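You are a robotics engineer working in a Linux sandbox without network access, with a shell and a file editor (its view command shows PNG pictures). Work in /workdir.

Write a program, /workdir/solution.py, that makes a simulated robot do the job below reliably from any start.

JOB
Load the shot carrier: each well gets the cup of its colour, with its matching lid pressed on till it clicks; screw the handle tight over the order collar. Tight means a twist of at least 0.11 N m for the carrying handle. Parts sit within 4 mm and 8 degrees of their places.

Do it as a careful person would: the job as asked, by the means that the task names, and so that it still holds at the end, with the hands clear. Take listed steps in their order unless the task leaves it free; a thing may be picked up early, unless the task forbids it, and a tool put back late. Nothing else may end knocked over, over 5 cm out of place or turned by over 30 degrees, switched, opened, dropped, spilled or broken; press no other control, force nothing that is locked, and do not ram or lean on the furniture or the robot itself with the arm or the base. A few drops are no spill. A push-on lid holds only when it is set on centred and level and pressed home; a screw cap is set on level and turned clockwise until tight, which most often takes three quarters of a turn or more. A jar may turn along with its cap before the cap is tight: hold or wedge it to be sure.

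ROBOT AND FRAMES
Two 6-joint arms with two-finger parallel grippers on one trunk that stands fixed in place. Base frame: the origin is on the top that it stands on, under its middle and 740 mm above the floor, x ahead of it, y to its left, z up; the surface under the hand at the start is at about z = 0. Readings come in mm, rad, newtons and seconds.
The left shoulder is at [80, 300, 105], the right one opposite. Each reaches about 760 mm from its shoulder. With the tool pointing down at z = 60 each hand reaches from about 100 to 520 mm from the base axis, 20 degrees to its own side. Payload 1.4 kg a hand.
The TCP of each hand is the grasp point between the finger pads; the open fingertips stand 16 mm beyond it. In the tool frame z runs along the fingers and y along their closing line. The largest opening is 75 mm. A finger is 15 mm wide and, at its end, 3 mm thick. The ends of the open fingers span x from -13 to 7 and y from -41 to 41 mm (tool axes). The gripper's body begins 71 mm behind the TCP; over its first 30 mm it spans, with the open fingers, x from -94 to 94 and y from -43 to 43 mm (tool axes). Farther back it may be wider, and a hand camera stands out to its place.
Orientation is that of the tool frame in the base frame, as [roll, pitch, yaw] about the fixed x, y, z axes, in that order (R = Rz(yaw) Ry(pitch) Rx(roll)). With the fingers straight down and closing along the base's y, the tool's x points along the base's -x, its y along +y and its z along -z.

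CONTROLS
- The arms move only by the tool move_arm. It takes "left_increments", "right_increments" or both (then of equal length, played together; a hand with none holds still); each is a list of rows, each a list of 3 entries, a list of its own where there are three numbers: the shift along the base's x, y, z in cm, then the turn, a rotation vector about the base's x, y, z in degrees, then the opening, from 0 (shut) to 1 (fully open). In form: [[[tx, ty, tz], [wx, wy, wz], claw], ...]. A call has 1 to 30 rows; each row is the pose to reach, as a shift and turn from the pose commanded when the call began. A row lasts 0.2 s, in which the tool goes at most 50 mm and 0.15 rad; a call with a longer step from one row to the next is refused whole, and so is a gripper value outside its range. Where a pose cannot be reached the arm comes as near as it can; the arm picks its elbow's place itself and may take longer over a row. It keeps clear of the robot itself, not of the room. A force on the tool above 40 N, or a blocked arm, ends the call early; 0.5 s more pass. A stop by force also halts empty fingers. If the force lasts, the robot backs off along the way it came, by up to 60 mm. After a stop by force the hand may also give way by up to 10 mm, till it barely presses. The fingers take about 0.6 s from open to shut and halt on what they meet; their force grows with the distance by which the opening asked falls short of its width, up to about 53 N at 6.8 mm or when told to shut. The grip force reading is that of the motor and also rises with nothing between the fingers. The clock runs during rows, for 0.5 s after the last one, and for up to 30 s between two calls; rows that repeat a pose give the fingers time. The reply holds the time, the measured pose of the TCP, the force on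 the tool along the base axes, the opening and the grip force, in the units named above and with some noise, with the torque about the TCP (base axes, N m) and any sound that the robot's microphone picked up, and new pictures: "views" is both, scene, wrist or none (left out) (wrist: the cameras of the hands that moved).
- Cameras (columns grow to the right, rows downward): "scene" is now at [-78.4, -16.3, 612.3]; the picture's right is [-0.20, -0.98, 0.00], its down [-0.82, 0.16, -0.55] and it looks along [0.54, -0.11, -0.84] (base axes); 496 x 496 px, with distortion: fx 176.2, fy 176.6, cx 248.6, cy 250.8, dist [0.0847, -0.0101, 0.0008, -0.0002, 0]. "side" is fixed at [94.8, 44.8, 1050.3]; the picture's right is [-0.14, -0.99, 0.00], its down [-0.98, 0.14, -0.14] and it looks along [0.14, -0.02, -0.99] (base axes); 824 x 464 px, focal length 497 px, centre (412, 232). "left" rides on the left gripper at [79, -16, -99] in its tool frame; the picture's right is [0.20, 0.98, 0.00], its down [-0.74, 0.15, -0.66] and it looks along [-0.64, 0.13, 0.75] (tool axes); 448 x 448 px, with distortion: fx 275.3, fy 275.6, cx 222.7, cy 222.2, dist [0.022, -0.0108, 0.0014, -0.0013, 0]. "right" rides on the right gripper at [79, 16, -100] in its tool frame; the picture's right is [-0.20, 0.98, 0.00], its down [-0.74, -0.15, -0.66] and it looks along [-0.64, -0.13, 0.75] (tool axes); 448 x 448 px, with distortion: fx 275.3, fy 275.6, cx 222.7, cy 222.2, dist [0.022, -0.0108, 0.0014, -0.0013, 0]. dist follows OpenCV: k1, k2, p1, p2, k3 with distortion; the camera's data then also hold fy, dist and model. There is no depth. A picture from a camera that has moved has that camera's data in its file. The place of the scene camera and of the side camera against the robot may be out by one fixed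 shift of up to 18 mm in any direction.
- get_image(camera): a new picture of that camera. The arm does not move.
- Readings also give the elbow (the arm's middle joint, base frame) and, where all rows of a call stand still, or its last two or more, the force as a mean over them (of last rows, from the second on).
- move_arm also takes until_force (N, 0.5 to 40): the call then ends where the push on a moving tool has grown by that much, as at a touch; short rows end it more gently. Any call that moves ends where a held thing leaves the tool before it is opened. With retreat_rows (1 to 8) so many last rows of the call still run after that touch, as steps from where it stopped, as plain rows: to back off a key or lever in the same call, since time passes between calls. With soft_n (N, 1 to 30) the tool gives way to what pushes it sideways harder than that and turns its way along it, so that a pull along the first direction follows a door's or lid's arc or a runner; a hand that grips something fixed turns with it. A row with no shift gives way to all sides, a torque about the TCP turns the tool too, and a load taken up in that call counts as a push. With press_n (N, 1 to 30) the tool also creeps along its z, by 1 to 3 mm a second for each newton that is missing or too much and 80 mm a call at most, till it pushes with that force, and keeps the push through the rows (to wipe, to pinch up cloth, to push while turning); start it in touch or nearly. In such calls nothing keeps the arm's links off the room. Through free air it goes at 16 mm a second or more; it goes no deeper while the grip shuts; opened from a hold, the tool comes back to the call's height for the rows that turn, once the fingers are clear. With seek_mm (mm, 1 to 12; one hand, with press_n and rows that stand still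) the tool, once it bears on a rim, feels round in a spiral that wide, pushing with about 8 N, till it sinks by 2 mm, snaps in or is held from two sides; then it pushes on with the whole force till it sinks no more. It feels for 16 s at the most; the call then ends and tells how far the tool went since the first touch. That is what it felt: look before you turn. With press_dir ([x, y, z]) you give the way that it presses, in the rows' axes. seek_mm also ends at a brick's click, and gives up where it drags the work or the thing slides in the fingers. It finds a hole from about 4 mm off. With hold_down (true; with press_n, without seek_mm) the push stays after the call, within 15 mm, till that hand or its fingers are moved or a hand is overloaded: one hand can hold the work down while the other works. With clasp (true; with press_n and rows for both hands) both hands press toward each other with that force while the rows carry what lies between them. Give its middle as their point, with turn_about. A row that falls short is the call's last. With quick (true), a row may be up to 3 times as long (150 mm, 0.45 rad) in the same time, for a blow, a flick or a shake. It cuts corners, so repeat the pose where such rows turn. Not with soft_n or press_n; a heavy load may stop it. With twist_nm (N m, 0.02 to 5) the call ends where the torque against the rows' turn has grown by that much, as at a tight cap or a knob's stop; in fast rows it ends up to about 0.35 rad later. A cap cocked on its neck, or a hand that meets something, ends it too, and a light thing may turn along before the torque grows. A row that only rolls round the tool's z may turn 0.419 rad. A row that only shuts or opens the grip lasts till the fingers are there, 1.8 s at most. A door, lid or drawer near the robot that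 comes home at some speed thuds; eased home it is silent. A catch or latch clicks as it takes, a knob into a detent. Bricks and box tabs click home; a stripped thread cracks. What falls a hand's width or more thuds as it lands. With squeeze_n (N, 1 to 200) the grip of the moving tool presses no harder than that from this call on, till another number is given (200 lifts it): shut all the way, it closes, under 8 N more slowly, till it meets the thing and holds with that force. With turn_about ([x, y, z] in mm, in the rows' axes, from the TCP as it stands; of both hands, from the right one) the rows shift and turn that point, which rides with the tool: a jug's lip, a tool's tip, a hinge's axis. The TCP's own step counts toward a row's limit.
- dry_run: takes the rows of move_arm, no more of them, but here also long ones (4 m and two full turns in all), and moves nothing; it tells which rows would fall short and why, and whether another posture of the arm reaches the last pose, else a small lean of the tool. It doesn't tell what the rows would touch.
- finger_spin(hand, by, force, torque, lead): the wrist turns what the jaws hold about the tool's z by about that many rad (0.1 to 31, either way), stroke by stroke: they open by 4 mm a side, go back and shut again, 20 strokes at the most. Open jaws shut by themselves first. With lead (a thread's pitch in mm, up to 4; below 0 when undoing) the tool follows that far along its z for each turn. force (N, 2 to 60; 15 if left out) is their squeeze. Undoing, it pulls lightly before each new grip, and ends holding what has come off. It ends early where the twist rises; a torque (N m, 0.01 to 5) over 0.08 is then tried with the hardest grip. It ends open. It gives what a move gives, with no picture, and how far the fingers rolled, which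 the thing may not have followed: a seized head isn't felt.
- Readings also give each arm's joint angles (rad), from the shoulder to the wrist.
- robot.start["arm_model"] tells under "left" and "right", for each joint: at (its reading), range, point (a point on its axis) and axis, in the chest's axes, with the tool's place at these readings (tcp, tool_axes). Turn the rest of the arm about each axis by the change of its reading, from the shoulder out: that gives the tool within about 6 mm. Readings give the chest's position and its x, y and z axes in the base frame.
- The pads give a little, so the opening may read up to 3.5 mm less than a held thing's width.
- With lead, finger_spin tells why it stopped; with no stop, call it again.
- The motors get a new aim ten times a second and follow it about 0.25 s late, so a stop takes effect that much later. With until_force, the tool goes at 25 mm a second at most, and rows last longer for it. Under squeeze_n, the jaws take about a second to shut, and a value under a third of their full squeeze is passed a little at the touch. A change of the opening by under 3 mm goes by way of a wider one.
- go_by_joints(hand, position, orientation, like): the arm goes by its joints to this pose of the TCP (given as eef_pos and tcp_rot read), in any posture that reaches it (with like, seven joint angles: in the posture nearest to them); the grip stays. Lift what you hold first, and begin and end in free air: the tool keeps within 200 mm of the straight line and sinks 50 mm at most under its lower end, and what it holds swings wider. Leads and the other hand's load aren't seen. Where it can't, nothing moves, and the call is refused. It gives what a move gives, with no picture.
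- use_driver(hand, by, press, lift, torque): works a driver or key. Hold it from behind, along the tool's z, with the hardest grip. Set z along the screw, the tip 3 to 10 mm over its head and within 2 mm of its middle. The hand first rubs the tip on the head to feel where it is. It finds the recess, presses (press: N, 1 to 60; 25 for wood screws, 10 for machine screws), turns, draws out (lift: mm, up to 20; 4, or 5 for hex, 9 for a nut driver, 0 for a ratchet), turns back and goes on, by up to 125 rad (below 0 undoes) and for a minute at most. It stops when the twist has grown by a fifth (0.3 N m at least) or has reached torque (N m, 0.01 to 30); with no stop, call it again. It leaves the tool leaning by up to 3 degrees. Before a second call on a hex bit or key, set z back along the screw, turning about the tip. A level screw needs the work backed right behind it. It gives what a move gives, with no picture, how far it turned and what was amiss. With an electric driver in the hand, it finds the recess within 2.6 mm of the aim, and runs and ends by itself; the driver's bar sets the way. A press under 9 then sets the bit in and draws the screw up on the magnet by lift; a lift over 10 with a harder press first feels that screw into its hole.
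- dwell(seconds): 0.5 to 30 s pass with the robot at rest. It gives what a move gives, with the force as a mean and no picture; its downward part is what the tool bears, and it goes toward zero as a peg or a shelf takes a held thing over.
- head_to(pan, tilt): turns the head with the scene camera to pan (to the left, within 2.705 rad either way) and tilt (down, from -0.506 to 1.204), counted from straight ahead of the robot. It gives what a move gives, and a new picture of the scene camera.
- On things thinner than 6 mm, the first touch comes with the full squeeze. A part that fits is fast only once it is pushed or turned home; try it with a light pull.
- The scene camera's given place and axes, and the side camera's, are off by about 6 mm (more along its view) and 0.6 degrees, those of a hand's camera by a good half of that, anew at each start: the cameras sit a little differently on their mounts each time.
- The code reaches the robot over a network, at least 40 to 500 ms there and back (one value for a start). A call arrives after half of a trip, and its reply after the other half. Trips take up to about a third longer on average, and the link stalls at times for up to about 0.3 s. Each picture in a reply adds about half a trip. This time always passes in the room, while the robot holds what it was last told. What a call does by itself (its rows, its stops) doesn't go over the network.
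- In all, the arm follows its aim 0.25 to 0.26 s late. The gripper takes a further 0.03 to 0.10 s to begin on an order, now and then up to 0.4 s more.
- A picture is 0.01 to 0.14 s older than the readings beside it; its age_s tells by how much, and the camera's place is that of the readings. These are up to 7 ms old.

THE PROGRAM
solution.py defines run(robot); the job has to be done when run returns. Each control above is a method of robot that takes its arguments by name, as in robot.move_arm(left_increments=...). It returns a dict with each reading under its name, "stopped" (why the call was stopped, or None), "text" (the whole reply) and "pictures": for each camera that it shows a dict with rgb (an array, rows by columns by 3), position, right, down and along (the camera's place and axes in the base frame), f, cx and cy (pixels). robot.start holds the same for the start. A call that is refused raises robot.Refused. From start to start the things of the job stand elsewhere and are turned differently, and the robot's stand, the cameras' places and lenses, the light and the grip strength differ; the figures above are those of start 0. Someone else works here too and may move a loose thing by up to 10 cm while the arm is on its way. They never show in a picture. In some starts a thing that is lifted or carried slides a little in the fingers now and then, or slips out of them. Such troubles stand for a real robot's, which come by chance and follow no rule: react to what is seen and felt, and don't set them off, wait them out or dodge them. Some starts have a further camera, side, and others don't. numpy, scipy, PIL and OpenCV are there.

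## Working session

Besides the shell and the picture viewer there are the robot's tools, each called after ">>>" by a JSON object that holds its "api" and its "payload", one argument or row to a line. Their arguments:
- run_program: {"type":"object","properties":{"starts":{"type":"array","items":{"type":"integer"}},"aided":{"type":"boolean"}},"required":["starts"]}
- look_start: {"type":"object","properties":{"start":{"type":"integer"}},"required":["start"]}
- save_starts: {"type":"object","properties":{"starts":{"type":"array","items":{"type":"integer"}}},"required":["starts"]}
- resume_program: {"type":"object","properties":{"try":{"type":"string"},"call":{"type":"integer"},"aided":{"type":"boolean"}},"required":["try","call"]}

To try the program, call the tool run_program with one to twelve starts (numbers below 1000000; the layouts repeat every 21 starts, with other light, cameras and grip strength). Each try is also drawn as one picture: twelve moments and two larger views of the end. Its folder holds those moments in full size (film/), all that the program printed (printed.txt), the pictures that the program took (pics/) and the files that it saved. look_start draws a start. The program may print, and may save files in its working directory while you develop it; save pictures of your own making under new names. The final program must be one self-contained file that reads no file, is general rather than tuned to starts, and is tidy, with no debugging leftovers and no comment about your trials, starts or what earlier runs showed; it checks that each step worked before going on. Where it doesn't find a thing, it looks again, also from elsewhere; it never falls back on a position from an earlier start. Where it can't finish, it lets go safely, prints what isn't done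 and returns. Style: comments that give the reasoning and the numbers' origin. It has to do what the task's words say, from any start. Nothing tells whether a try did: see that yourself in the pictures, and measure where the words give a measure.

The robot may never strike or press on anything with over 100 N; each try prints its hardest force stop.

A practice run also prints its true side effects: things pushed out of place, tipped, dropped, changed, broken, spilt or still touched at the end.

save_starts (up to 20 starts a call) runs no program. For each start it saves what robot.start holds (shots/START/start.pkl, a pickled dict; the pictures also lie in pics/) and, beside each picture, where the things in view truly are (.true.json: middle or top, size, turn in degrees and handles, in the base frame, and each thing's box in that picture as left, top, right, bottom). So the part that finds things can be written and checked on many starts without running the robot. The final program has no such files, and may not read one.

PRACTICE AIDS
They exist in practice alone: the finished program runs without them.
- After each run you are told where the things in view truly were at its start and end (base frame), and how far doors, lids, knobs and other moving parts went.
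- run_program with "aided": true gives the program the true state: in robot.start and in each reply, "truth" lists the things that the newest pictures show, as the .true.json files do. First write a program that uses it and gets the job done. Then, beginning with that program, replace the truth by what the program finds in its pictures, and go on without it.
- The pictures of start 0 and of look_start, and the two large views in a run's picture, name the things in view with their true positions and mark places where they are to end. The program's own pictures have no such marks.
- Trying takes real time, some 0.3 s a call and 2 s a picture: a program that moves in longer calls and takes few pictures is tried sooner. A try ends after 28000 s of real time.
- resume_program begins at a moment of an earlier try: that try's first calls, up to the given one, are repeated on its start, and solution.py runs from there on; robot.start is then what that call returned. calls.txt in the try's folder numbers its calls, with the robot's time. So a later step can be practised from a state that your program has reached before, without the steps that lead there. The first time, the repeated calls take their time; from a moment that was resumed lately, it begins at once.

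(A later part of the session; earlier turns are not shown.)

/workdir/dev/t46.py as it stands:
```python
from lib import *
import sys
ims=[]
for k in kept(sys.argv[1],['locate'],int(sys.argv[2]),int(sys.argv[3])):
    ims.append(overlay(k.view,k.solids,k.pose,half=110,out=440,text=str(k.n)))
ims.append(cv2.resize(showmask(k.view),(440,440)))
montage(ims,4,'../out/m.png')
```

>>> {"api": "run_program", "payload": {
  "starts": [117,118,119,120,121,122,123,124,125,105,109,127],
  "aided": true
}}

```text
start 117: the program ran to its end; ended at 892 s after 411 calls; force stops 0; side effects: none; picture: runs/028_start117/film.png
truly, at the start (base frame, mm): shot carrier middle [325.0, -108.0, 25.0], turned 178.0 degrees; green shot cup middle [412.0, 89.0, 26.0], turned -117.0 degrees; yellow shot cup middle [90.0, -63.0, 26.0], turned -27.0 degrees; red shot cup middle [146.0, 157.0, 26.0], turned -168.0 degrees; order collar middle [460.0, -175.0, 10.0], turned -156.0 degrees; green shot lid middle [247.0, -425.0, 6.0], turned 130.0 degrees; yellow shot lid middle [418.0, -422.0, 6.0], turned -115.0 degrees; red shot lid middle [135.0, -180.0, 6.0], turned -169.0 degrees; carrying handle middle [252.0, 74.0, 52.0], turned 53.0 degrees; blue shot cup middle [370.0, 230.0, 26.0], turned -90.0 degrees; blue shot lid middle [350.0, -330.0, 6.0], turned -90.0 degrees; leaflet middle [609.0, -40.0, 133.0], turned -90.0 degrees
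truly, at the end (base frame, mm): shot carrier middle [325.0, -107.0, 25.0], turned 177.0 degrees; green shot cup middle [282.0, -81.0, 42.0], turned -147.0 degrees; yellow shot cup middle [321.0, -157.0, 42.0], turned -135.0 degrees; red shot cup middle [369.0, -86.0, 42.0], turned 128.0 degrees; order collar middle [325.0, -107.0, 26.0], turned -120.0 degrees; green shot lid middle [282.0, -81.0, 66.0], turned -148.0 degrees; yellow shot lid middle [321.0, -157.0, 66.0], turned -75.0 degrees; red shot lid middle [369.0, -86.0, 66.0], turned -156.0 degrees; carrying handle middle [325.0, -107.0, 88.0], turned 63.0 degrees; blue shot lid middle [350.0, -330.0, 6.0], turned -90.0 degrees; blue shot cup middle [370.0, 230.0, 26.0], turned -90.0 degrees
The carrier is loaded and its handle is tight.

start 118: the program ran to its end; ended at 969 s after 432 calls; force stops 0; side effects: none; picture: runs/028_start118/film.png
truly, at the start (base frame, mm): shot carrier middle [389.0, 24.0, 25.0], turned 162.0 degrees; green shot cup middle [357.0, -234.0, 26.0], turned -170.0 degrees; yellow shot cup middle [295.0, 348.0, 26.0], turned 10.0 degrees; red shot cup middle [210.0, 78.0, 26.0], turned 108.0 degrees; order collar middle [577.0, -325.0, 10.0], turned 112.0 degrees; green shot lid middle [243.0, -296.0, 6.0], turned 108.0 degrees; yellow shot lid middle [162.0, -11.0, 6.0], turned 123.0 degrees; red shot lid middle [323.0, -420.0, 6.0], turned 6.0 degrees; carrying handle middle [218.0, -193.0, 52.0], turned -37.0 degrees; blue shot lid middle [400.0, -330.0, 6.0], turned -90.0 degrees; blue shot cup middle [420.0, 230.0, 26.0], turned -90.0 degrees; leaflet middle [649.0, 7.0, 133.0], turned -88.0 degrees
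truly, at the end (base frame, mm): shot carrier middle [389.0, 24.0, 25.0], turned 162.0 degrees; green shot cup middle [355.0, 61.0, 42.0], turned -123.0 degrees; yellow shot cup middle [373.0, -23.0, 42.0], turned -46.0 degrees; red shot cup middle [436.0, 34.0, 42.0], turned 127.0 degrees; order collar middle [389.0, 25.0, 26.0], turned 158.0 degrees; green shot lid middle [355.0, 61.0, 66.0], turned -172.0 degrees; yellow shot lid middle [373.0, -23.0, 66.0], turned 156.0 degrees; red shot lid middle [436.0, 34.0, 66.0], turned 72.0 degrees; carrying handle middle [389.0, 24.0, 88.0], turned 23.0 degrees; blue shot lid middle [400.0, -330.0, 6.0], turned -90.0 degrees; blue shot cup middle [420.0, 230.0, 26.0], turned -90.0 degrees
The carrier is loaded and its handle is tight.

start 119: the program ran to its end; ended at 1125 s after 425 calls; force stops 0; side effects: none; picture: runs/028_start119/film.png
truly, at the start (base frame, mm): shot carrier middle [455.0, -6.0, 25.0], turned 5.0 degrees; green shot cup middle [217.0, -61.0, 26.0], turned -24.0 degrees; yellow shot cup middle [200.0, 232.0, 26.0], turned 21.0 degrees; red shot cup middle [202.0, 65.0, 26.0], turned 62.0 degrees; order collar middle [307.0, -26.0, 10.0], turned -6.0 degrees; green shot lid middle [310.0, 168.0, 6.0], turned -31.0 degrees; yellow shot lid middle [304.0, -160.0, 6.0], turned 93.0 degrees; red shot lid middle [241.0, -283.0, 6.0], turned -160.0 degrees; carrying handle middle [398.0, -175.0, 52.0], turned -138.0 degrees; blue shot cup middle [420.0, 280.0, 26.0], turned -90.0 degrees; blue shot lid middle [400.0, -280.0, 6.0], turned -90.0 degrees; leaflet middle [659.0, 10.0, 133.0], turned -90.0 degrees
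truly, at the end (base frame, mm): shot carrier middle [454.0, -7.0, 25.0], turned 3.0 degrees; green shot cup middle [498.0, -30.0, 42.0], turned -52.0 degrees; yellow shot cup middle [451.0, 43.0, 42.0], turned -17.0 degrees; red shot cup middle [413.0, -35.0, 42.0], turned 28.0 degrees; order collar middle [454.0, -6.0, 26.0], turned -10.0 degrees; green shot lid middle [498.0, -30.0, 66.0], turned -63.0 degrees; yellow shot lid middle [451.0, 43.0, 66.0], turned 113.0 degrees; red shot lid middle [413.0, -35.0, 66.0], turned -100.0 degrees; carrying handle middle [454.0, -7.0, 88.0], turned -96.0 degrees; blue shot cup middle [420.0, 280.0, 26.0], turned -90.0 degrees; blue shot lid middle [400.0, -280.0, 6.0], turned -90.0 degrees
The carrier is loaded and its handle is tight.

start 120: the program ran to its end; ended at 1066 s after 441 calls; force stops 0; side effects: none; picture: runs/028_start120/film.png
truly, at the start (base frame, mm): shot carrier middle [417.0, 11.0, 25.0], turned 7.0 degrees; green shot cup middle [278.0, 195.0, 26.0], turned 11.0 degrees; yellow shot cup middle [502.0, 172.0, 26.0], turned -132.0 degrees; red shot cup middle [274.0, 85.0, 26.0], turned 71.0 degrees; order collar middle [422.0, -139.0, 10.0], turned 104.0 degrees; green shot lid middle [302.0, -172.0, 6.0], turned 71.0 degrees; yellow shot lid middle [148.0, 87.0, 6.0], turned -64.0 degrees; red shot lid middle [219.0, -152.0, 6.0], turned 87.0 degrees; carrying handle middle [533.0, -263.0, 52.0], turned 153.0 degrees; blue shot cup middle [420.0, 330.0, 26.0], turned -90.0 degrees; blue shot lid middle [400.0, -230.0, 6.0], turned -90.0 degrees; leaflet middle [666.0, 36.0, 133.0], turned -91.0 degrees
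truly, at the end (base frame, mm): shot carrier middle [417.0, 12.0, 25.0], turned 7.0 degrees; green shot cup middle [462.0, -9.0, 42.0], turned 1.0 degrees; yellow shot cup middle [411.0, 61.0, 42.0], turned -150.0 degrees; red shot cup middle [377.0, -19.0, 42.0], turned 52.0 degrees; order collar middle [417.0, 12.0, 26.0], turned 141.0 degrees; green shot lid middle [462.0, -9.0, 66.0], turned 79.0 degrees; yellow shot lid middle [411.0, 61.0, 66.0], turned -29.0 degrees; red shot lid middle [377.0, -19.0, 66.0], turned 83.0 degrees; carrying handle middle [417.0, 12.0, 88.0], turned -151.0 degrees; blue shot cup middle [420.0, 330.0, 26.0], turned -90.0 degrees; blue shot lid middle [400.0, -230.0, 6.0], turned -90.0 degrees
The carrier is loaded and its handle is tight.

start 121: the program ran to its end; ended at 1036 s after 431 calls; force stops 0; side effects: none; picture: runs/028_start121/film.png
truly, at the start (base frame, mm): shot carrier middle [426.0, -60.0, 25.0], turned 95.0 degrees; green shot cup middle [258.0, 76.0, 26.0], turned -148.0 degrees; yellow shot cup middle [302.0, 283.0, 26.0], turned -102.0 degrees; red shot cup middle [431.0, 84.0, 26.0], turned -125.0 degrees; order collar middle [427.0, -215.0, 10.0], turned -6.0 degrees; green shot lid middle [280.0, -47.0, 6.0], turned 77.0 degrees; yellow shot lid middle [338.0, -230.0, 6.0], turned 126.0 degrees; red shot lid middle [307.0, -343.0, 6.0], turned -42.0 degrees; carrying handle middle [201.0, -62.0, 52.0], turned 160.0 degrees; blue shot cup middle [420.0, 230.0, 26.0], turned -90.0 degrees; blue shot lid middle [400.0, -330.0, 6.0], turned -90.0 degrees; leaflet middle [641.0, -23.0, 133.0], turned -91.0 degrees
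truly, at the end (base frame, mm): shot carrier middle [428.0, -60.0, 25.0], turned 96.0 degrees; green shot cup middle [448.0, -14.0, 42.0], turned -137.0 degrees; yellow shot cup middle [379.0, -67.0, 42.0], turned -146.0 degrees; red shot cup middle [458.0, -100.0, 42.0], turned -162.0 degrees; order collar middle [428.0, -60.0, 26.0], turned 35.0 degrees; green shot lid middle [448.0, -14.0, 66.0], turned -173.0 degrees; yellow shot lid middle [379.0, -67.0, 66.0], turned 148.0 degrees; red shot lid middle [458.0, -100.0, 66.0], turned -6.0 degrees; carrying handle middle [428.0, -60.0, 88.0], turned 169.0 degrees; blue shot lid middle [400.0, -330.0, 6.0], turned -90.0 degrees; blue shot cup middle [420.0, 230.0, 26.0], turned -90.0 degrees
The carrier is loaded and its handle is tight.

start 122: the program ran to its end; ended at 1176 s after 432 calls; force stops 0; side effects: none; picture: runs/028_start122/film.png
truly, at the start (base frame, mm): shot carrier middle [226.0, -123.0, 25.0], turned 139.0 degrees; green shot cup middle [344.0, 59.0, 26.0], turned 166.0 degrees; yellow shot cup middle [274.0, 314.0, 26.0], turned -11.0 degrees; red shot cup middle [481.0, 80.0, 26.0], turned -26.0 degrees; order collar middle [410.0, -126.0, 10.0], turned 132.0 degrees; green shot lid middle [500.0, -248.0, 6.0], turned -3.0 degrees; yellow shot lid middle [484.0, -77.0, 6.0], turned 176.0 degrees; red shot lid middle [313.0, -355.0, 6.0], turned -163.0 degrees; carrying handle middle [490.0, -341.0, 52.0], turned 35.0 degrees; blue shot cup middle [420.0, 280.0, 26.0], turned -90.0 degrees; blue shot lid middle [400.0, -280.0, 6.0], turned -90.0 degrees; leaflet middle [659.0, 10.0, 133.0], turned -90.0 degrees
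truly, at the end (base frame, mm): shot carrier middle [226.0, -122.0, 25.0], turned 139.0 degrees; green shot cup middle [210.0, -74.0, 42.0], turned 168.0 degrees; yellow shot cup middle [192.0, -160.0, 42.0], turned -89.0 degrees; red shot cup middle [274.0, -132.0, 42.0], turned -59.0 degrees; order collar middle [226.0, -122.0, 26.0], turned 132.0 degrees; green shot lid middle [210.0, -74.0, 66.0], turned -3.0 degrees; yellow shot lid middle [192.0, -160.0, 66.0], turned 175.0 degrees; red shot lid middle [274.0, -132.0, 66.0], turned -112.0 degrees; carrying handle middle [226.0, -122.0, 88.0], turned 132.0 degrees; blue shot cup middle [420.0, 280.0, 26.0], turned -90.0 degrees; blue shot lid middle [400.0, -280.0, 6.0], turned -90.0 degrees
The carrier is loaded and its handle is tight.

start 123: the program ran to its end; ended at 1091 s after 461 calls; force stops 0; side effects: none; picture: runs/028_start123/film.png
truly, at the start (base frame, mm): shot carrier middle [395.0, 199.0, 25.0], turned 87.0 degrees; green shot cup middle [135.0, 96.0, 26.0], turned 178.0 degrees; yellow shot cup middle [219.0, 293.0, 26.0], turned 83.0 degrees; red shot cup middle [162.0, 375.0, 26.0], turned -114.0 degrees; order collar middle [343.0, 72.0, 10.0], turned 139.0 degrees; green shot lid middle [216.0, 201.0, 6.0], turned -32.0 degrees; yellow shot lid middle [597.0, -171.0, 6.0], turned -43.0 degrees; red shot lid middle [161.0, -115.0, 6.0], turned -156.0 degrees; carrying handle middle [395.0, -231.0, 52.0], turned 22.0 degrees; blue shot cup middle [420.0, 430.0, 26.0], turned -90.0 degrees; blue shot lid middle [400.0, -130.0, 6.0], turned -90.0 degrees; leaflet middle [631.0, 125.0, 133.0], turned -84.0 degrees
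truly, at the end (base frame, mm): shot carrier middle [395.0, 198.0, 25.0], turned 87.0 degrees; green shot cup middle [421.0, 240.0, 42.0], turned -117.0 degrees; yellow shot cup middle [344.0, 201.0, 42.0], turned 25.0 degrees; red shot cup middle [417.0, 155.0, 42.0], turned 140.0 degrees; order collar middle [395.0, 198.0, 26.0], turned 153.0 degrees; green shot lid middle [421.0, 240.0, 66.0], turned -37.0 degrees; yellow shot lid middle [344.0, 201.0, 66.0], turned -4.0 degrees; red shot lid middle [417.0, 155.0, 66.0], turned 175.0 degrees; carrying handle middle [395.0, 198.0, 88.0], turned 135.0 degrees; blue shot cup middle [420.0, 430.0, 26.0], turned -90.0 degrees; blue shot lid middle [400.0, -130.0, 6.0], turned -90.0 degrees
The carrier is loaded and its handle is tight.

start 124: the program ran to its end; ended at 1135 s after 474 calls; force stops 0; side effects: none; picture: runs/028_start124/film.png
truly, at the start (base frame, mm): shot carrier middle [417.0, -34.0, 25.0], turned -121.0 degrees; green shot cup middle [203.0, 267.0, 26.0], turned -63.0 degrees; yellow shot cup middle [305.0, 368.0, 26.0], turned 69.0 degrees; red shot cup middle [495.0, 173.0, 26.0], turned 69.0 degrees; order collar middle [517.0, -206.0, 10.0], turned -76.0 degrees; green shot lid middle [188.0, 125.0, 6.0], turned 39.0 degrees; yellow shot lid middle [275.0, -227.0, 6.0], turned 151.0 degrees; red shot lid middle [246.0, -17.0, 6.0], turned -86.0 degrees; carrying handle middle [484.0, -328.0, 52.0], turned -114.0 degrees; blue shot cup middle [420.0, 330.0, 26.0], turned -90.0 degrees; blue shot lid middle [400.0, -230.0, 6.0], turned -90.0 degrees; leaflet middle [655.0, 80.0, 133.0], turned -89.0 degrees
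truly, at the end (base frame, mm): shot carrier middle [418.0, -34.0, 25.0], turned -121.0 degrees; green shot cup middle [373.0, -59.0, 42.0], turned -141.0 degrees; yellow shot cup middle [460.0, -61.0, 42.0], turned -10.0 degrees; red shot cup middle [418.0, 16.0, 42.0], turned 46.0 degrees; order collar middle [417.0, -35.0, 26.0], turned -31.0 degrees; green shot lid middle [373.0, -59.0, 66.0], turned 1.0 degrees; yellow shot lid middle [460.0, -61.0, 66.0], turned 164.0 degrees; red shot lid middle [418.0, 16.0, 66.0], turned -66.0 degrees; carrying handle middle [418.0, -34.0, 88.0], turned -45.0 degrees; blue shot cup middle [420.0, 330.0, 26.0], turned -90.0 degrees; blue shot lid middle [400.0, -230.0, 6.0], turned -90.0 degrees
The carrier is loaded and its handle is tight.

start 125: the program ran to its end; ended at 1177 s after 455 calls; force stops 0; side effects: none; picture: runs/028_start125/film.png
truly, at the start (base frame, mm): shot carrier middle [340.0, -49.0, 25.0], turned 162.0 degrees; green shot cup middle [206.0, 273.0, 26.0], turned -6.0 degrees; yellow shot cup middle [377.0, 224.0, 26.0], turned -19.0 degrees; red shot cup middle [506.0, -78.0, 26.0], turned 17.0 degrees; order collar middle [182.0, 29.0, 10.0], turned 170.0 degrees; green shot lid middle [495.0, -194.0, 6.0], turned -157.0 degrees; yellow shot lid middle [319.0, -212.0, 6.0], turned -6.0 degrees; red shot lid middle [206.0, -251.0, 6.0], turned 119.0 degrees; carrying handle middle [488.0, 216.0, 52.0], turned -138.0 degrees; blue shot cup middle [420.0, 330.0, 26.0], turned -90.0 degrees; blue shot lid middle [400.0, -230.0, 6.0], turned -90.0 degrees; leaflet middle [659.0, 60.0, 133.0], turned -90.0 degrees
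truly, at the end (base frame, mm): shot carrier middle [341.0, -48.0, 25.0], turned 161.0 degrees; green shot cup middle [308.0, -11.0, 42.0], turned -93.0 degrees; yellow shot cup middle [323.0, -95.0, 42.0], turned -64.0 degrees; red shot cup middle [389.0, -40.0, 42.0], turned 6.0 degrees; order collar middle [341.0, -48.0, 26.0], turned 143.0 degrees; green shot lid middle [308.0, -11.0, 66.0], turned -174.0 degrees; yellow shot lid middle [323.0, -95.0, 66.0], turned 11.0 degrees; red shot lid middle [389.0, -40.0, 66.0], turned 169.0 degrees; carrying handle middle [341.0, -48.0, 88.0], turned -155.0 degrees; blue shot cup middle [420.0, 330.0, 26.0], turned -90.0 degrees; blue shot lid middle [400.0, -230.0, 6.0], turned -90.0 degrees
The carrier is loaded and its handle is tight.

start 105: the program ran to its end; ended at 1039 s after 431 calls; force stops 0; side effects: none; picture: runs/028_start105/film.png
truly, at the start (base frame, mm): shot carrier middle [400.0, -102.0, 25.0], turned -70.0 degrees; green shot cup middle [301.0, 46.0, 26.0], turned 18.0 degrees; yellow shot cup middle [203.0, 221.0, 26.0], turned -10.0 degrees; red shot cup middle [218.0, -145.0, 26.0], turned 55.0 degrees; order collar middle [402.0, -263.0, 10.0], turned -35.0 degrees; green shot lid middle [426.0, -465.0, 6.0], turned -27.0 degrees; yellow shot lid middle [207.0, 45.0, 6.0], turned -46.0 degrees; red shot lid middle [588.0, -286.0, 6.0], turned 3.0 degrees; carrying handle middle [248.0, -291.0, 52.0], turned 93.0 degrees; blue shot cup middle [420.0, 230.0, 26.0], turned -90.0 degrees; blue shot lid middle [400.0, -330.0, 6.0], turned -90.0 degrees; leaflet middle [644.0, 41.0, 133.0], turned -91.0 degrees
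truly, at the end (base frame, mm): shot carrier middle [401.0, -102.0, 25.0], turned -70.0 degrees; green shot cup middle [391.0, -151.0, 42.0], turned -12.0 degrees; yellow shot cup middle [447.0, -85.0, 42.0], turned 54.0 degrees; red shot cup middle [362.0, -70.0, 42.0], turned 48.0 degrees; order collar middle [401.0, -102.0, 26.0], turned -32.0 degrees; green shot lid middle [391.0, -151.0, 66.0], turned 20.0 degrees; yellow shot lid middle [447.0, -85.0, 66.0], turned -83.0 degrees; red shot lid middle [362.0, -70.0, 66.0], turned 38.0 degrees; carrying handle middle [401.0, -102.0, 88.0], turned 167.0 degrees; blue shot lid middle [400.0, -330.0, 6.0], turned -90.0 degrees; blue shot cup middle [420.0, 230.0, 26.0], turned -90.0 degrees
The carrier is loaded and its handle is tight.

start 109: the program ran to its end; ended at 1037 s after 437 calls; force stops 0; side effects: none; picture: runs/028_start109/film.png
truly, at the start (base frame, mm): shot carrier middle [439.0, -59.0, 25.0], turned -6.0 degrees; green shot cup middle [417.0, 92.0, 26.0], turned 56.0 degrees; yellow shot cup middle [245.0, 185.0, 26.0], turned -129.0 degrees; red shot cup middle [254.0, 46.0, 26.0], turned 100.0 degrees; order collar middle [480.0, -342.0, 10.0], turned 73.0 degrees; green shot lid middle [599.0, -378.0, 6.0], turned -5.0 degrees; yellow shot lid middle [342.0, -219.0, 6.0], turned 64.0 degrees; red shot lid middle [256.0, -97.0, 6.0], turned -156.0 degrees; carrying handle middle [314.0, -20.0, 52.0], turned 172.0 degrees; blue shot lid middle [400.0, -380.0, 6.0], turned -90.0 degrees; blue shot cup middle [420.0, 180.0, 26.0], turned -90.0 degrees; leaflet middle [658.0, -87.0, 133.0], turned -88.0 degrees
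truly, at the end (base frame, mm): shot carrier middle [439.0, -60.0, 25.0], turned -6.0 degrees; green shot cup middle [479.0, -89.0, 42.0], turned 50.0 degrees; yellow shot cup middle [444.0, -11.0, 42.0], turned -149.0 degrees; red shot cup middle [394.0, -79.0, 42.0], turned 43.0 degrees; order collar middle [439.0, -59.0, 26.0], turned -163.0 degrees; green shot lid middle [479.0, -89.0, 66.0], turned -11.0 degrees; yellow shot lid middle [444.0, -11.0, 66.0], turned 85.0 degrees; red shot lid middle [394.0, -79.0, 66.0], turned -168.0 degrees; carrying handle middle [439.0, -60.0, 88.0], turned -174.0 degrees; blue shot lid middle [400.0, -380.0, 6.0], turned -90.0 degrees; blue shot cup middle [420.0, 180.0, 26.0], turned -90.0 degrees
The carrier is loaded and its handle is tight.

start 127: the program ran to its end; ended at 781 s after 276 calls; force stops 0; side effects: none; picture: runs/028_start127/film.png
truly, at the start (base frame, mm): shot carrier middle [415.0, -53.0, 25.0], turned -169.0 degrees; green shot cup middle [600.0, 57.0, 26.0], turned -107.0 degrees; yellow shot cup middle [767.0, 37.0, 26.0], turned -104.0 degrees; red shot cup middle [511.0, -194.0, 26.0], turned -122.0 degrees; order collar middle [309.0, -210.0, 10.0], turned 114.0 degrees; green shot lid middle [255.0, 5.0, 6.0], turned -146.0 degrees; yellow shot lid middle [276.0, 154.0, 6.0], turned -166.0 degrees; red shot lid middle [76.0, -123.0, 6.0], turned -44.0 degrees; carrying handle middle [87.0, -160.0, 52.0], turned 127.0 degrees; leaflet middle [444.0, -357.0, 133.0], turned -180.0 degrees; blue shot lid middle [170.0, -100.0, 6.0], turned 180.0 degrees; blue shot cup middle [730.0, -120.0, 26.0], turned 180.0 degrees
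truly, at the end (base frame, mm): shot carrier middle [415.0, -53.0, 25.0], turned -169.0 degrees; green shot cup middle [366.0, -36.0, 42.0], turned -128.0 degrees; yellow shot cup middle [755.0, -13.0, 26.0], turned -100.0 degrees; red shot cup middle [452.0, -19.0, 42.0], turned -100.0 degrees; order collar middle [415.0, -53.0, 26.0], turned 170.0 degrees; green shot lid middle [255.0, 5.0, 6.0], turned -146.0 degrees; yellow shot lid middle [276.0, 154.0, 6.0], turned -166.0 degrees; red shot lid middle [76.0, -123.0, 6.0], turned -44.0 degrees; carrying handle middle [87.0, -160.0, 52.0], turned 127.0 degrees; blue shot lid middle [170.0, -100.0, 6.0], turned 180.0 degrees; leaflet middle [444.0, -357.0, 133.0], turned -180.0 degrees
Stopped: there is no room to slide the yellow cup nearer.  Not loaded: yellow cup, red lid, yellow lid, green lid, handle.
```

```bash
cd /workdir/dev; ./s 28 80 120; cat ../src/i_reach.py
```

```text
== 028_start105/out.txt
[62 147s] seek yellow cup 0 3 [199. 213. 0.] 0.85 T[0 -3 0] t0
[427 1027s] DONE
== 028_start109/out.txt
[61 140s] seek green lid 0 3 [599. -370. 0.] 1.04 T[-3 -3 0] t0
[68 160s] seek yellow cup 0 3 [229. 178. 0.] 0.89 T[2 4 0] t0
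[206 524s] relay green lid [510. -360. 0.] right 35.00
[237 615s] slid 0.70 0.85
[433 1026s] DONE
== 028_start117/out.txt
[57 125s] FAILED the collar is not where it was
[64 139s] seek collar 0 3 [451. -110. 0.] 1.02 T[-2 1 0] t0
[407 883s] DONE
== 028_start118/out.txt
[60 128s] seek green cup 0 3 [362. -237. 0.] 1.00 T[1 0 0] t0
[208 511s] FAILED the yellow lid is not where it was
[217 538s] seek yellow lid 0 3 [163. -74. 0.] 1.05 T[2 0 0] t0
[428 959s] DONE
== 028_start119/out.txt
[61 161s] seek yellow cup 0 3 [200. 242. 0.] 0.78 T[1 2 0] t0
[420 1112s] DONE
== 028_start120/out.txt
[60 142s] seek yellow cup 0 3 [497. 163. 0.] 0.92 T[-1 1 0] t0
[67 164s] seek handle 0 3 [537. -267. 0.] 0.95 T[-3 -3 0] t0
[163 434s] FAILED the red lid is not where it was
[170 449s] seek red lid 0 3 [255. -97. 0.] 1.09 T[-2 5 0] t0
[436 1054s] DONE
== 028_start121/out.txt
[299 766s] carrier search 0.44 0.86
[331 832s] carrier search 0.46 0.88
[347 866s] carrier search 0.25 0.84
[363 900s] carrier search 0.57 0.85
[379 933s] carrier search 0.49 0.88
[395 966s] carrier search 0.56 0.87
[415 1004s] carrier search 0.15 0.85
[427 1025s] DONE
== 028_start122/out.txt
[60 155s] seek yellow cup 0 3 [269. 323. 0.] 0.97 T[7 -2 0] t0
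[67 177s] seek handle 0 3 [489. -332. 0.] 1.03 T[0 -2 0] t0
[74 202s] seek red cup 0 3 [474. 92. 0.] 0.82 T[7 -6 0] t0
[77 217s] FAILED the collar is not where it was
[84 236s] seek collar 0 3 [360. -84. 0.] 1.04 T[-1 -4 0] t0
[428 1164s] DONE
== 028_start123/out.txt
[55 112s] found red cup [200. 371. 0.] 0.70 T[-9 13 0] t0
[61 133s] seek handle 0 3 [403. -226. 0.] 1.09 T[5 -2 0] t0
[69 156s] seek red cup 0 3 [194. 386. 0.] 0.72 T[-2 -2 0] t0
[76 174s] seek yellow lid 0 3 [609. -175. 0.] 0.97 T[3 2 0] t0
[185 457s] FAILED the red lid is not where it was
[194 483s] seek red lid 0 3 [115. -35. 0.] 1.08 T[5 -2 0] t0
[222 563s] relay yellow lid [360. -60. 0.] right 30.00
[266 694s] relay handle [330. -60. 0.] right 15.00
[457 1081s] DONE
== 028_start124/out.txt
[60 137s] seek handle 0 3 [494. -316. 0.] 1.07 T[3 -3 0] t0
[67 158s] seek red cup 0 3 [497. 183. 0.] 0.79 T[2 -1 0] t0
[75 181s] seek green cup 0 3 [206. 275. 0.] 0.85 T[-1 -4 0] t0
[124 313s] relay yellow cup [330. 90. 0.] left 15.00
[291 768s] slid 0.51 0.70
[470 1124s] DONE
== 028_start125/out.txt
[60 151s] seek handle 0 3 [499. 214. 0.] 0.90 T[1 2 0] t0
[68 176s] seek green cup 0 3 [220. 286. 0.] 0.85 T[0 -3 0] t0
[76 203s] seek yellow cup 0 3 [389. 224. 0.] 1.02 T[0 3 0] t0
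[83 226s] seek red cup 0 3 [508. -75. 0.] 0.78 T[1 -4 0] t0
[87 243s] FAILED the collar is not where it was
[94 261s] seek collar 0 3 [202. 99. 0.] 1.01 T[-1 -3 0] t0
[450 1162s] DONE
== 028_start127/out.txt
[53 120s] found handle [99. -170. 0.] 0.76 T[12 3 0] t0
[53 120s] found yellow cup [781. 28. 0.] 0.54 T[10 0 0] t0
[59 142s] seek red lid 0 3 [103. -133. 0.] 0.95 T[-3 3 0] t0
[67 168s] seek handle 0 3 [114. -174. 0.] 0.67 T[-3 7 0] t0
[75 194s] seek red cup 0 3 [535. -210. 0.] 0.87 T[0 8 0] t0
[83 219s] seek green cup 0 3 [622. 51. 0.] 0.79 T[3 -3 0] t0
[89 233s] seek yellow cup 0 3 [791. 35. 0.] 0.72 T[1 -7 0] t0
[139 401s] relay green cup [510. 90. 0.] left 40.00
[192 568s] slid aside [-2.4 -5.1 -4.7] T[-5 13 3] t0
[202 606s] FAILED there is no room to slide the yellow cup nearer
[209 621s] seek yellow cup 0 3 [797. -21. 0.] 0.80 T[-16 3 0] t0
# ---------------------------------------------------------------------------- things at the edge of reach

# The joint margin with the elbow 10 degrees from straight.  Nearer to it, friction reads as a large force.
STRETCHED = 0.01


class Reaching(Hands):
    """Brings nearer what is too far away to be taken from above."""

    def nearest_arm(self, thing):
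        return min(self.arms.values(), key=lambda arm: norm(thing.place - arm.base))

    def distance(self, thing):
        return norm((thing.place - self.nearest_arm(thing).base)[:2])

    def pinch_pose(self, arm, thing):
        """The pose that gets the fingertips farthest round the top of a thing, and how far short of its middle they end."""
        gap, yaw = self.obstacles(arm, [thing], later=True), self.bearing(arm, thing.place)
        spare = [0, 0, 3 - thing.place[2], 0]  # the camera's ball is a little larger than the camera
        for short, tilt in grid(np.arange(-5, 45, 2), np.arange(35, 75) * DEG):  # leaning till the camera nears the table
            axes = tool_axes(yaw, tilt)
            pose = Pose(thing.place + 0.85 * (thing.height - 3) * UP - short * heading(yaw) - axes @ FINGER[0], axes)
            joints = arm.joints_for(pose)
            if joint_margin(joints) > 2 * STRETCHED and gap(arm_balls(arm, joints, WIDE) + spare) > 0:
                log("pinch", short, tilt / DEG, joints)  # DEV
                return pose, short
        raise Failed(f"no arm reaches the {thing.name}")

    def pinch_and_draw(self, arm, thing, pose):
        """Pinch a thing with the arm stretched out, and carry it up to 13 cm back, just off the table."""
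        yaw = yaw_and_tilt(pose.R)[0]
        arm.settle(pose.shifted(8 * UP - 35 * heading(yaw)))
        arm.settle(pose)
        keep("pinch", view=arm.look(), solids=thing.solids, pose=Pose(thing.place), name=thing.name)  # DEV
        log("pinch miss", (pose.p - arm.pose.p).round(1), arm.reply[arm.hand + "_force"])  # DEV
        self.shut(arm, thing, yaw)
        gap = self.obstacles(arm)
        way = list(itertools.takewhile(lambda p: gap(arm_balls(arm, arm.reach(p), WIDE, (thing, arm.grip))) > 0,
                                       [pose.shifted(7 * UP - back * heading(yaw)) for back in range(2, 133, 10)]))
        if not way:
            raise Failed(f"there is no room to draw the {thing.name} nearer")
        arm.glide(way[0], step=2, shake=0.5)
        arm.glide(way[-1], step=6, shake=0.4)
        self.lower(arm, way[-1], -11)
        self.let_go(arm)

    def slide_aside(self, arm, thing):
        """Slide a thing 8 cm toward the other arm and a little inward, with the edge of the shut fingers.

        Rolled onto its side, the hand has its camera out of the table's way and reaches 3 cm farther.
        """
        def behind(place):
            for hook in np.arange(20, -13, -1) * DEG:
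                axes = tool_axes(self.bearing(arm, place) + side * hook, 78 * DEG) @ rot_z(side * 90 * DEG)
                pose = Pose(place + 26 * UP - axes @ [5 + thing.radius, 0, 6], axes)  # so low that a cup cannot tip
                if joint_margin(arm.joints_for(pose)) > STRETCHED:
                    return pose
            return None

        def way_down(pose):
            """From a level hand in free air to just beside the thing."""
            yaw = self.bearing(arm, pose.p)
            beside = pose.shifted(rot_z(yaw) @ [-3, -18 * side, 0])
            above = beside.shifted(140 * UP - 90 * heading(yaw))
            level = Pose(above.p, tool_axes(yaw, 62 * DEG))
            return [a.toward(b, share) for a, b in ((level, above), (above, beside)) for share in np.linspace(0, 1, 14)]

        side, place, pushes = -SIDE[arm.hand], thing.place, []
        while len(pushes) <= 20 and behind(place):
            pushes.append(behind(place))
            place = place + 4 * pushes[-1].R[:, 0]
        if len(pushes) < 4:
            raise Failed(f"no arm reaches the {thing.name}")
        down, up = way_down(pushes[0]), way_down(pushes[-1])[::-1]
        pushes = [down[-1].toward(pushes[0], share) for share in (0.25, 0.5, 0.75)] + pushes
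        gap = self.obstacles(arm, [thing])
        if min(gap(arm_balls(arm, arm.reach(pose), 0)) for pose in down + pushes + up) < 0 or any(
                norm(t.place - place) < t.radius + thing.radius for t in self.things.values() if t is not thing):
            raise Failed(f"there is no room to slide the {thing.name} nearer")
        self.travel(arm, down[0])
        arm.set_opening(0)
        arm.follow(map(arm.reach, down[:-1]))
        arm.settle(down[-2])
        arm.settle(down[-1])
        keep("pinch", view=arm.look(), solids=thing.solids, pose=Pose(thing.place), name=thing.name)  # DEV
        log("beside", (down[-1].p - arm.pose.p).round(1), arm.reply[arm.hand + "_force"], place)  # DEV
        arm.follow(map(arm.reach, pushes))
        thing.place = place
        keep("pinch", view=arm.look(), solids=thing.solids, pose=Pose(thing.place), name=thing.name)  # DEV
        log("slid aside", (pushes[-1].p - arm.pose.p).round(1), true_miss(self, thing.name, place))  # DEV
        arm.follow(map(arm.reach, up))

    def bring_nearer(self, thing):
        arm, self.target = self.nearest_arm(thing), thing
        self.park(self.other(arm))
        view = self.look_at(arm, thing.place)
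        if view is None:
            raise Failed(f"no arm gets near the {thing.name}")
        self.locate(view, thing, 15)
        pose, _ = self.pinch_pose(arm, thing)
        closer = Pose(pose.p + 55 * UP - 70 * heading(self.bearing(arm, pose.p)), pose.R @ rot_y(10 * DEG))
        self.travel(arm, closer)
        arm.settle(closer)
        self.locate(arm.look(), thing, 3)
        pose, short = self.pinch_pose(arm, thing)
        if short < thing.radius / 3:  # farther off, a round thing would be squeezed out forward
            self.pinch_and_draw(arm, thing, pose)
        else:
            self.slide_aside(arm, thing)
        thing.place[2] = 0
        self.rise(arm)
```

```bash
cd /workdir/dev; ./o 28:127 settle | grep -E "calibrated" | cut -c1-220;  ./o 28:127 settle | tail -42 | cut -c1-150
```

```text
[21 49s] calibrated left [0.8 0.8 0.7 2.2 1.8 2.4 1.4] [-0.37 0.3 -0.11 -0.78 -0.12 0.02 0.4 -0.67 0.49 -0.7 0.54 -0.4 0.63 0.48 -0.02]
[45 104s] calibrated right [1.8 4.4 3.4 3.7 3.8 6.4 2.3] [-0.22 0.3 0.89 0.38 -0.47 0.11 0.38 -1.95 0.96 -1.01 1.55 3.63 -1.63 2.62 -1.45]
[199 598s] locate yellow cup 0.87 132 [10.6 11.1 -0.3] [796.1 -18.8 -0.3] T[-15 2 0] t0
[199 598s] pinch 27.00 66.00 [0.41 1.28 0.5 0.16 1.59 0. ]
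[202 606s] locate yellow cup 0.60 121 [10.5 0.1 4.4] [806.6 -18.7 4.2] T[-26 1 -4] t0
[202 606s] pinch 39.00 66.00 [0.4 1.26 0.54 0.15 1.59 -0. ]
[202 606s] FAILED there is no room to slide the yellow cup nearer
[209 621s] seek yellow cup 0 3 [797. -21. 0.] 0.80 T[-16 3 0] t0
[211 626s] locate yellow cup 0.85 129 [4. 0. -0.6] [801.1 -20.5 -0.6] T[-20 3 1] t0
[211 626s] pinch 31.00 66.00 [0.4 1.28 0.5 0.15 1.59 -0. ]
[214 634s] locate yellow cup 0.60 118 [6. 2.7 4.4] [807.1 -17.9 3.9] T[-26 1 -4] t0
[214 634s] pinch 39.00 66.00 [0.4 1.27 0.52 0.15 1.59 -0. ]
[214 634s] FAILED there is no room to slide the yellow cup nearer
[221 650s] seek yellow cup 0 3 [797. -20. 0.] 0.78 T[-16 3 0] t0
[223 654s] locate yellow cup 0.87 131 [2.5 -0.8 -0.5] [799.2 -20.9 -0.5] T[-18 4 0] t0
[223 654s] pinch 29.00 66.00 [0.4 1.28 0.5 0.15 1.59 0. ]
[226 662s] locate yellow cup 0.60 122 [7.2 3.3 4.4] [806.3 -17.7 4. ] T[-26 0 -4] t0
[226 662s] pinch 39.00 66.00 [0.4 1.26 0.54 0.15 1.59 -0. ]
[226 662s] FAILED there is no room to slide the yellow cup nearer
[233 678s] seek yellow cup 0 3 [796. -20. 0.] 0.79 T[-15 2 0] t0
[235 682s] locate yellow cup 0.89 134 [2.8 -1.6 0.1] [798.6 -21.3 0.1] T[-18 4 0] t0
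[235 682s] pinch 29.00 66.00 [0.4 1.28 0.52 0.15 1.59 -0. ]
[238 690s] locate yellow cup 0.60 122 [7. 3.3 3.3] [805.6 -18. 3.4] T[-25 1 -3] t0
[238 690s] pinch 37.00 66.00 [0.4 1.27 0.51 0.16 1.59 -0. ]
[238 690s] FAILED there is no room to slide the yellow cup nearer
[245 706s] seek yellow cup 0 3 [797. -20. 0.] 0.79 T[-16 3 0] t0
[247 711s] locate yellow cup 0.85 129 [1.4 -2.3 0.8] [798.1 -22.4 0.8] T[-17 5 -1] t0
[247 711s] pinch 29.00 66.00 [0.4 1.27 0.53 0.14 1.59 -0. ]
[250 719s] locate yellow cup 0.58 119 [9.3 5.9 3.2] [807.4 -16.6 4. ] T[-27 -1 -4] t0
[250 719s] pinch 39.00 66.00 [0.4 1.28 0.5 0.16 1.59 0. ]
[250 719s] FAILED there is no room to slide the yellow cup nearer
[257 732s] seek yellow cup 0 3 [799. -21. 0.] 0.78 T[-19 4 0] t0
[259 736s] locate yellow cup 0.87 130 [0.6 -0.2 -0.4] [799.9 -21.2 -0.4] T[-19 4 0] t0
[259 736s] pinch 31.00 66.00 [0.4 1.27 0.53 0.14 1.59 -0. ]
[262 744s] locate yellow cup 0.61 127 [6.7 2.1 4.6] [806.6 -19. 4.2] T[-26 2 -4] t0
[262 744s] pinch 37.00 66.00 [0.4 1.28 0.49 0.17 1.59 -0. ]
[262 744s] FAILED there is no room to slide the yellow cup nearer
[269 760s] seek yellow cup 0 3 [796. -21. 0.] 0.78 T[-15 3 0] t0
[271 764s] locate yellow cup 0.85 128 [4.5 -0.1 -0.5] [800.4 -20.6 -0.5] T[-20 3 1] t0
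[271 764s] pinch 31.00 66.00 [0.4 1.27 0.52 0.15 1.59 -0. ]
[274 772s] locate yellow cup 0.61 125 [6.5 2.1 4.6] [806.8 -18.5 4.1] T[-26 1 -4] t0
[274 772s] pinch 39.00 66.00 [0.4 1.26 0.53 0.15 1.59 -0. ]
[274 772s] FAILED there is no room to slide the yellow cup nearer
[274 772s] STOPPED there is no room to slide the yellow cup nearer
```

```bash
cd /workdir/dev; ./o 28:127 settle | grep -E "calibration view" | cut -c1-120; ./o 28:127 settle | awk '/^\[17[4-9]/{f=1} /^\[199/{f=0} f' | cut -c1-150; echo; for r in 27:106 26:22 24:1; do ./o $r settle | grep -E "calibrated|pinch |slid aside|beside" | cut -c1-170; done; ./o 28:124 settle | grep -B3 -A8 "slid" | grep -E "grip|lower|slid" | cut -c1-130;  ./o 28:109 settle | grep -B3 -A8 "slid" | grep -E "grip|lower|slid" | cut -c1-130; python3 t46.py 28:127 176 203
```

```text
[9 21s] calibration view left 0 12 0.95 501 [-19. 12.1 0.3]
[11 26s] calibration view left 45 0 0.85 478 [2.3 6.6 1.7]
[13 29s] calibration view left 50 28 0.85 457 [-0. -1.8 3.3]
[15 34s] calibration view left 0 34 0.91 456 [0. -0.5 1.2]
[17 40s] calibration view left -50 28 0.93 467 [-3.3 2.5 -0.1]
[19 44s] calibration view left -45 0 0.94 498 [-2.8 -2.5 0.2]
[21 49s] calibration view left 0 -8 0.90 509 [0.8 -2.4 -1.1]
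[33 74s] calibration view right 0 12 0.93 516 [-8. 20.5 -2.6]
[35 79s] calibration view right 45 0 0.88 516 [-1.1 5.8 0.9]
[37 83s] calibration view right 50 28 0.88 472 [-1.4 1.3 0.1]
[39 88s] calibration view right 0 34 0.85 425 [4.4 0.4 6.9]
[41 94s] calibration view right -50 28 0.86 455 [-2. -3.4 0.1]
[43 99s] calibration view right -45 0 0.93 568 [0.9 -3.9 -0.9]
[45 104s] calibration view right 0 -8 0.91 552 [1.5 0. -0.5]
[174 512s] lowered to 7.00 [0.1 -0.8 7.5] [2.9, -3.3, 0.4] T[-2 2 8] t1
[175 515s] lowered to -3 [1. -0.5 -0.3] [-1.7, 3.1, -0.6] T[-2 1 1] t0
[177 520s] let go green cup T[-2 2 0] t0
[178 522s] carrier 0.81 577 [1. 1.1 -0.2] [0.2 -0.3 0.5]
[178 522s] seated? green cup 0.86 193 0.19 T[-2 1 0] t0
[180 528s] locate yellow cup 0.82 125 [12.4 -3. -5.5] [803. 31.6 -5.5] T[-11 1 6] t0
[180 528s] pinch 41.00 66.00 [0.35 1.29 0.5 0.25 1.57 0.01]
[183 536s] locate yellow cup 0.63 109 [-2.6 0.7 2.8] [800.4 32.3 -2.7] T[-8 1 3] t0
[183 536s] pinch 39.00 66.00 [0.35 1.28 0.51 0.25 1.57 0.01]
[190 562s] beside [-1.7 0.1 -5.2] [1.5, -1.8, -0.2] [785.53 -29.95 -2.73]
[192 568s] slid aside [-2.4 -5.1 -4.7] T[-5 13 3] t0

[20 43s] calibrated left [0.8 0.5 1.2 2.4 1.2 2.2 0.7] [-0.54 0.22 -0.05 -0.82 -0.14 0.09 0.56 -0.67 -0.38 -0.66 0.5 -0.6 0.57 0.38 0.08]
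[44 90s] calibrated right [2.9 1.7 1.2 1.2 0.8 0.9 1.5] [0.23 0.06 0.14 1.04 -0.53 0.18 -0.68 -0.28 1.52 -0.61 -0.35 -0.55 0.62 -0.48 0.05]
[154 396s] pinch 33.00 66.00 [0.35 1.25 0.54 0.24 1.57 0.01]
[157 403s] pinch 31.00 66.00 [0.35 1.26 0.51 0.26 1.57 0.01]
[164 428s] beside [-0.4 0.2 -0.6] [-0.2, 0.3, -0.2] [742.26 -35.04 3.61]
[166 434s] slid aside [-1. -4. 1.4] T[9 2 -4] t0
[173 462s] pinch -5.00 63.00 [0.39 1.23 0.54 0.21 1.59 0. ]
[176 468s] pinch -5.00 65.00 [0.39 1.24 0.51 0.18 1.59 0. ]
[179 477s] pinch miss [-0.2 -0.3 -0.9] [0.4, 0.9, 0.8]
[20 44s] calibrated left [1.5 0.6 0.9 2. 1.7 2. 0.8] [-0.06 0.25 -0.13 -0.75 -0.13 0.22 0.48 -0.7 -0.59 -0.28 0.35 -0.71 0.27 0.64 -0.11]
[44 93s] calibrated right [1.9 1.4 1.2 1.8 0.7 1.2 1.7] [-0.26 0.06 0.06 1.08 -0.53 0.18 -0.73 -0.24 0.53 -0.22 -0.5 -0.62 -0.26 0.32 -0.34]
[154 416s] pinch 31.00 66.00 [0.35 1.27 0.51 0.25 1.57 -0. ]
[157 423s] pinch 31.00 66.00 [0.35 1.27 0.5 0.26 1.57 -0. ]
[164 449s] beside [-0.4 0.1 -1.4] [3.4, -0.1, -0.1] [729.44 -44.41 3.39]
[166 455s] slid aside [-0.3 -2.8 0.6] T[9 5 -3] t0
[173 483s] pinch -5.00 65.00 [0.39 1.25 0.51 0.18 1.59 0. ]
[176 490s] pinch -5.00 65.00 [0.39 1.24 0.51 0.18 1.59 0. ]
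[179 499s] pinch miss [-0. -0.1 2.3] [3.2, 1.5, -0.2]
[2 419s] pinch 31.00 66.00 [0.35 1.32 0.4 0.31 1.57 -0. ]
[5 426s] pinch 29.00 66.00 [0.35 1.31 0.42 0.3 1.57 -0. ]
[12 452s] beside [0.3 -0.3 -1.6] [0.5, -1, 0.5] [737.09 -20.56 3.16]
[14 458s] slid aside [-1.9 -3.5 -2. ] T[9 2 -3] t0
[21 486s] pinch -5.00 62.00 [0.39 1.29 0.4 0.3 1.59 -0.01]
[24 493s] pinch -5.00 64.00 [0.39 1.3 0.39 0.27 1.59 -0.01]
[35 523s] pinch -5.00 64.00 [0.39 1.26 0.49 0.21 1.59 -0.01]
[38 531s] pinch -5.00 65.00 [0.39 1.28 0.45 0.21 1.59 -0. ]
[41 540s] pinch miss [0.7 0.5 -1.5] [6, 2.1, 0.3]
[289 766s] gripped 30.70 54.10
[291 768s] slid 0.51 0.70
[291 768s] grip handle 30.50 0.70 133 [5.7 0.6 11.1] [-0.4 -1. 0.2] T[2 -3 2] t1
[294 778s] grip handle 30.50 0.77 147 [-0.4 -0.5 0.2] [0.4 -0.3 -0.2] T[0 0 0] t1
[296 783s] grip handle 30.50 0.79 148 [0. 0.1 0.1] [-0.1 0.1 0.1] T[1 2 0] t2
[298 787s] grip handle 30.50 0.82 156 [-0. -0. 0.] [0. -0. -0.] T[-1 1 0] t1
[235 610s] grip green lid 54.50 0.75 40 [-0. -0.4 1.8] [-3.4 0.1 1.2] T[-1 -3 1] t1
[237 615s] slid 0.70 0.85
[237 615s] grip green lid 54.50 0.85 46 [-0.2 -0.2 0.1] [1.7 -2.3 -0.5] T[-3 0 -1] t3
[238 619s] lowered to -3 [1.5 0.1 0.7] [-1.2, -0.9, 1.1] T[-1 0 0] t1
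```

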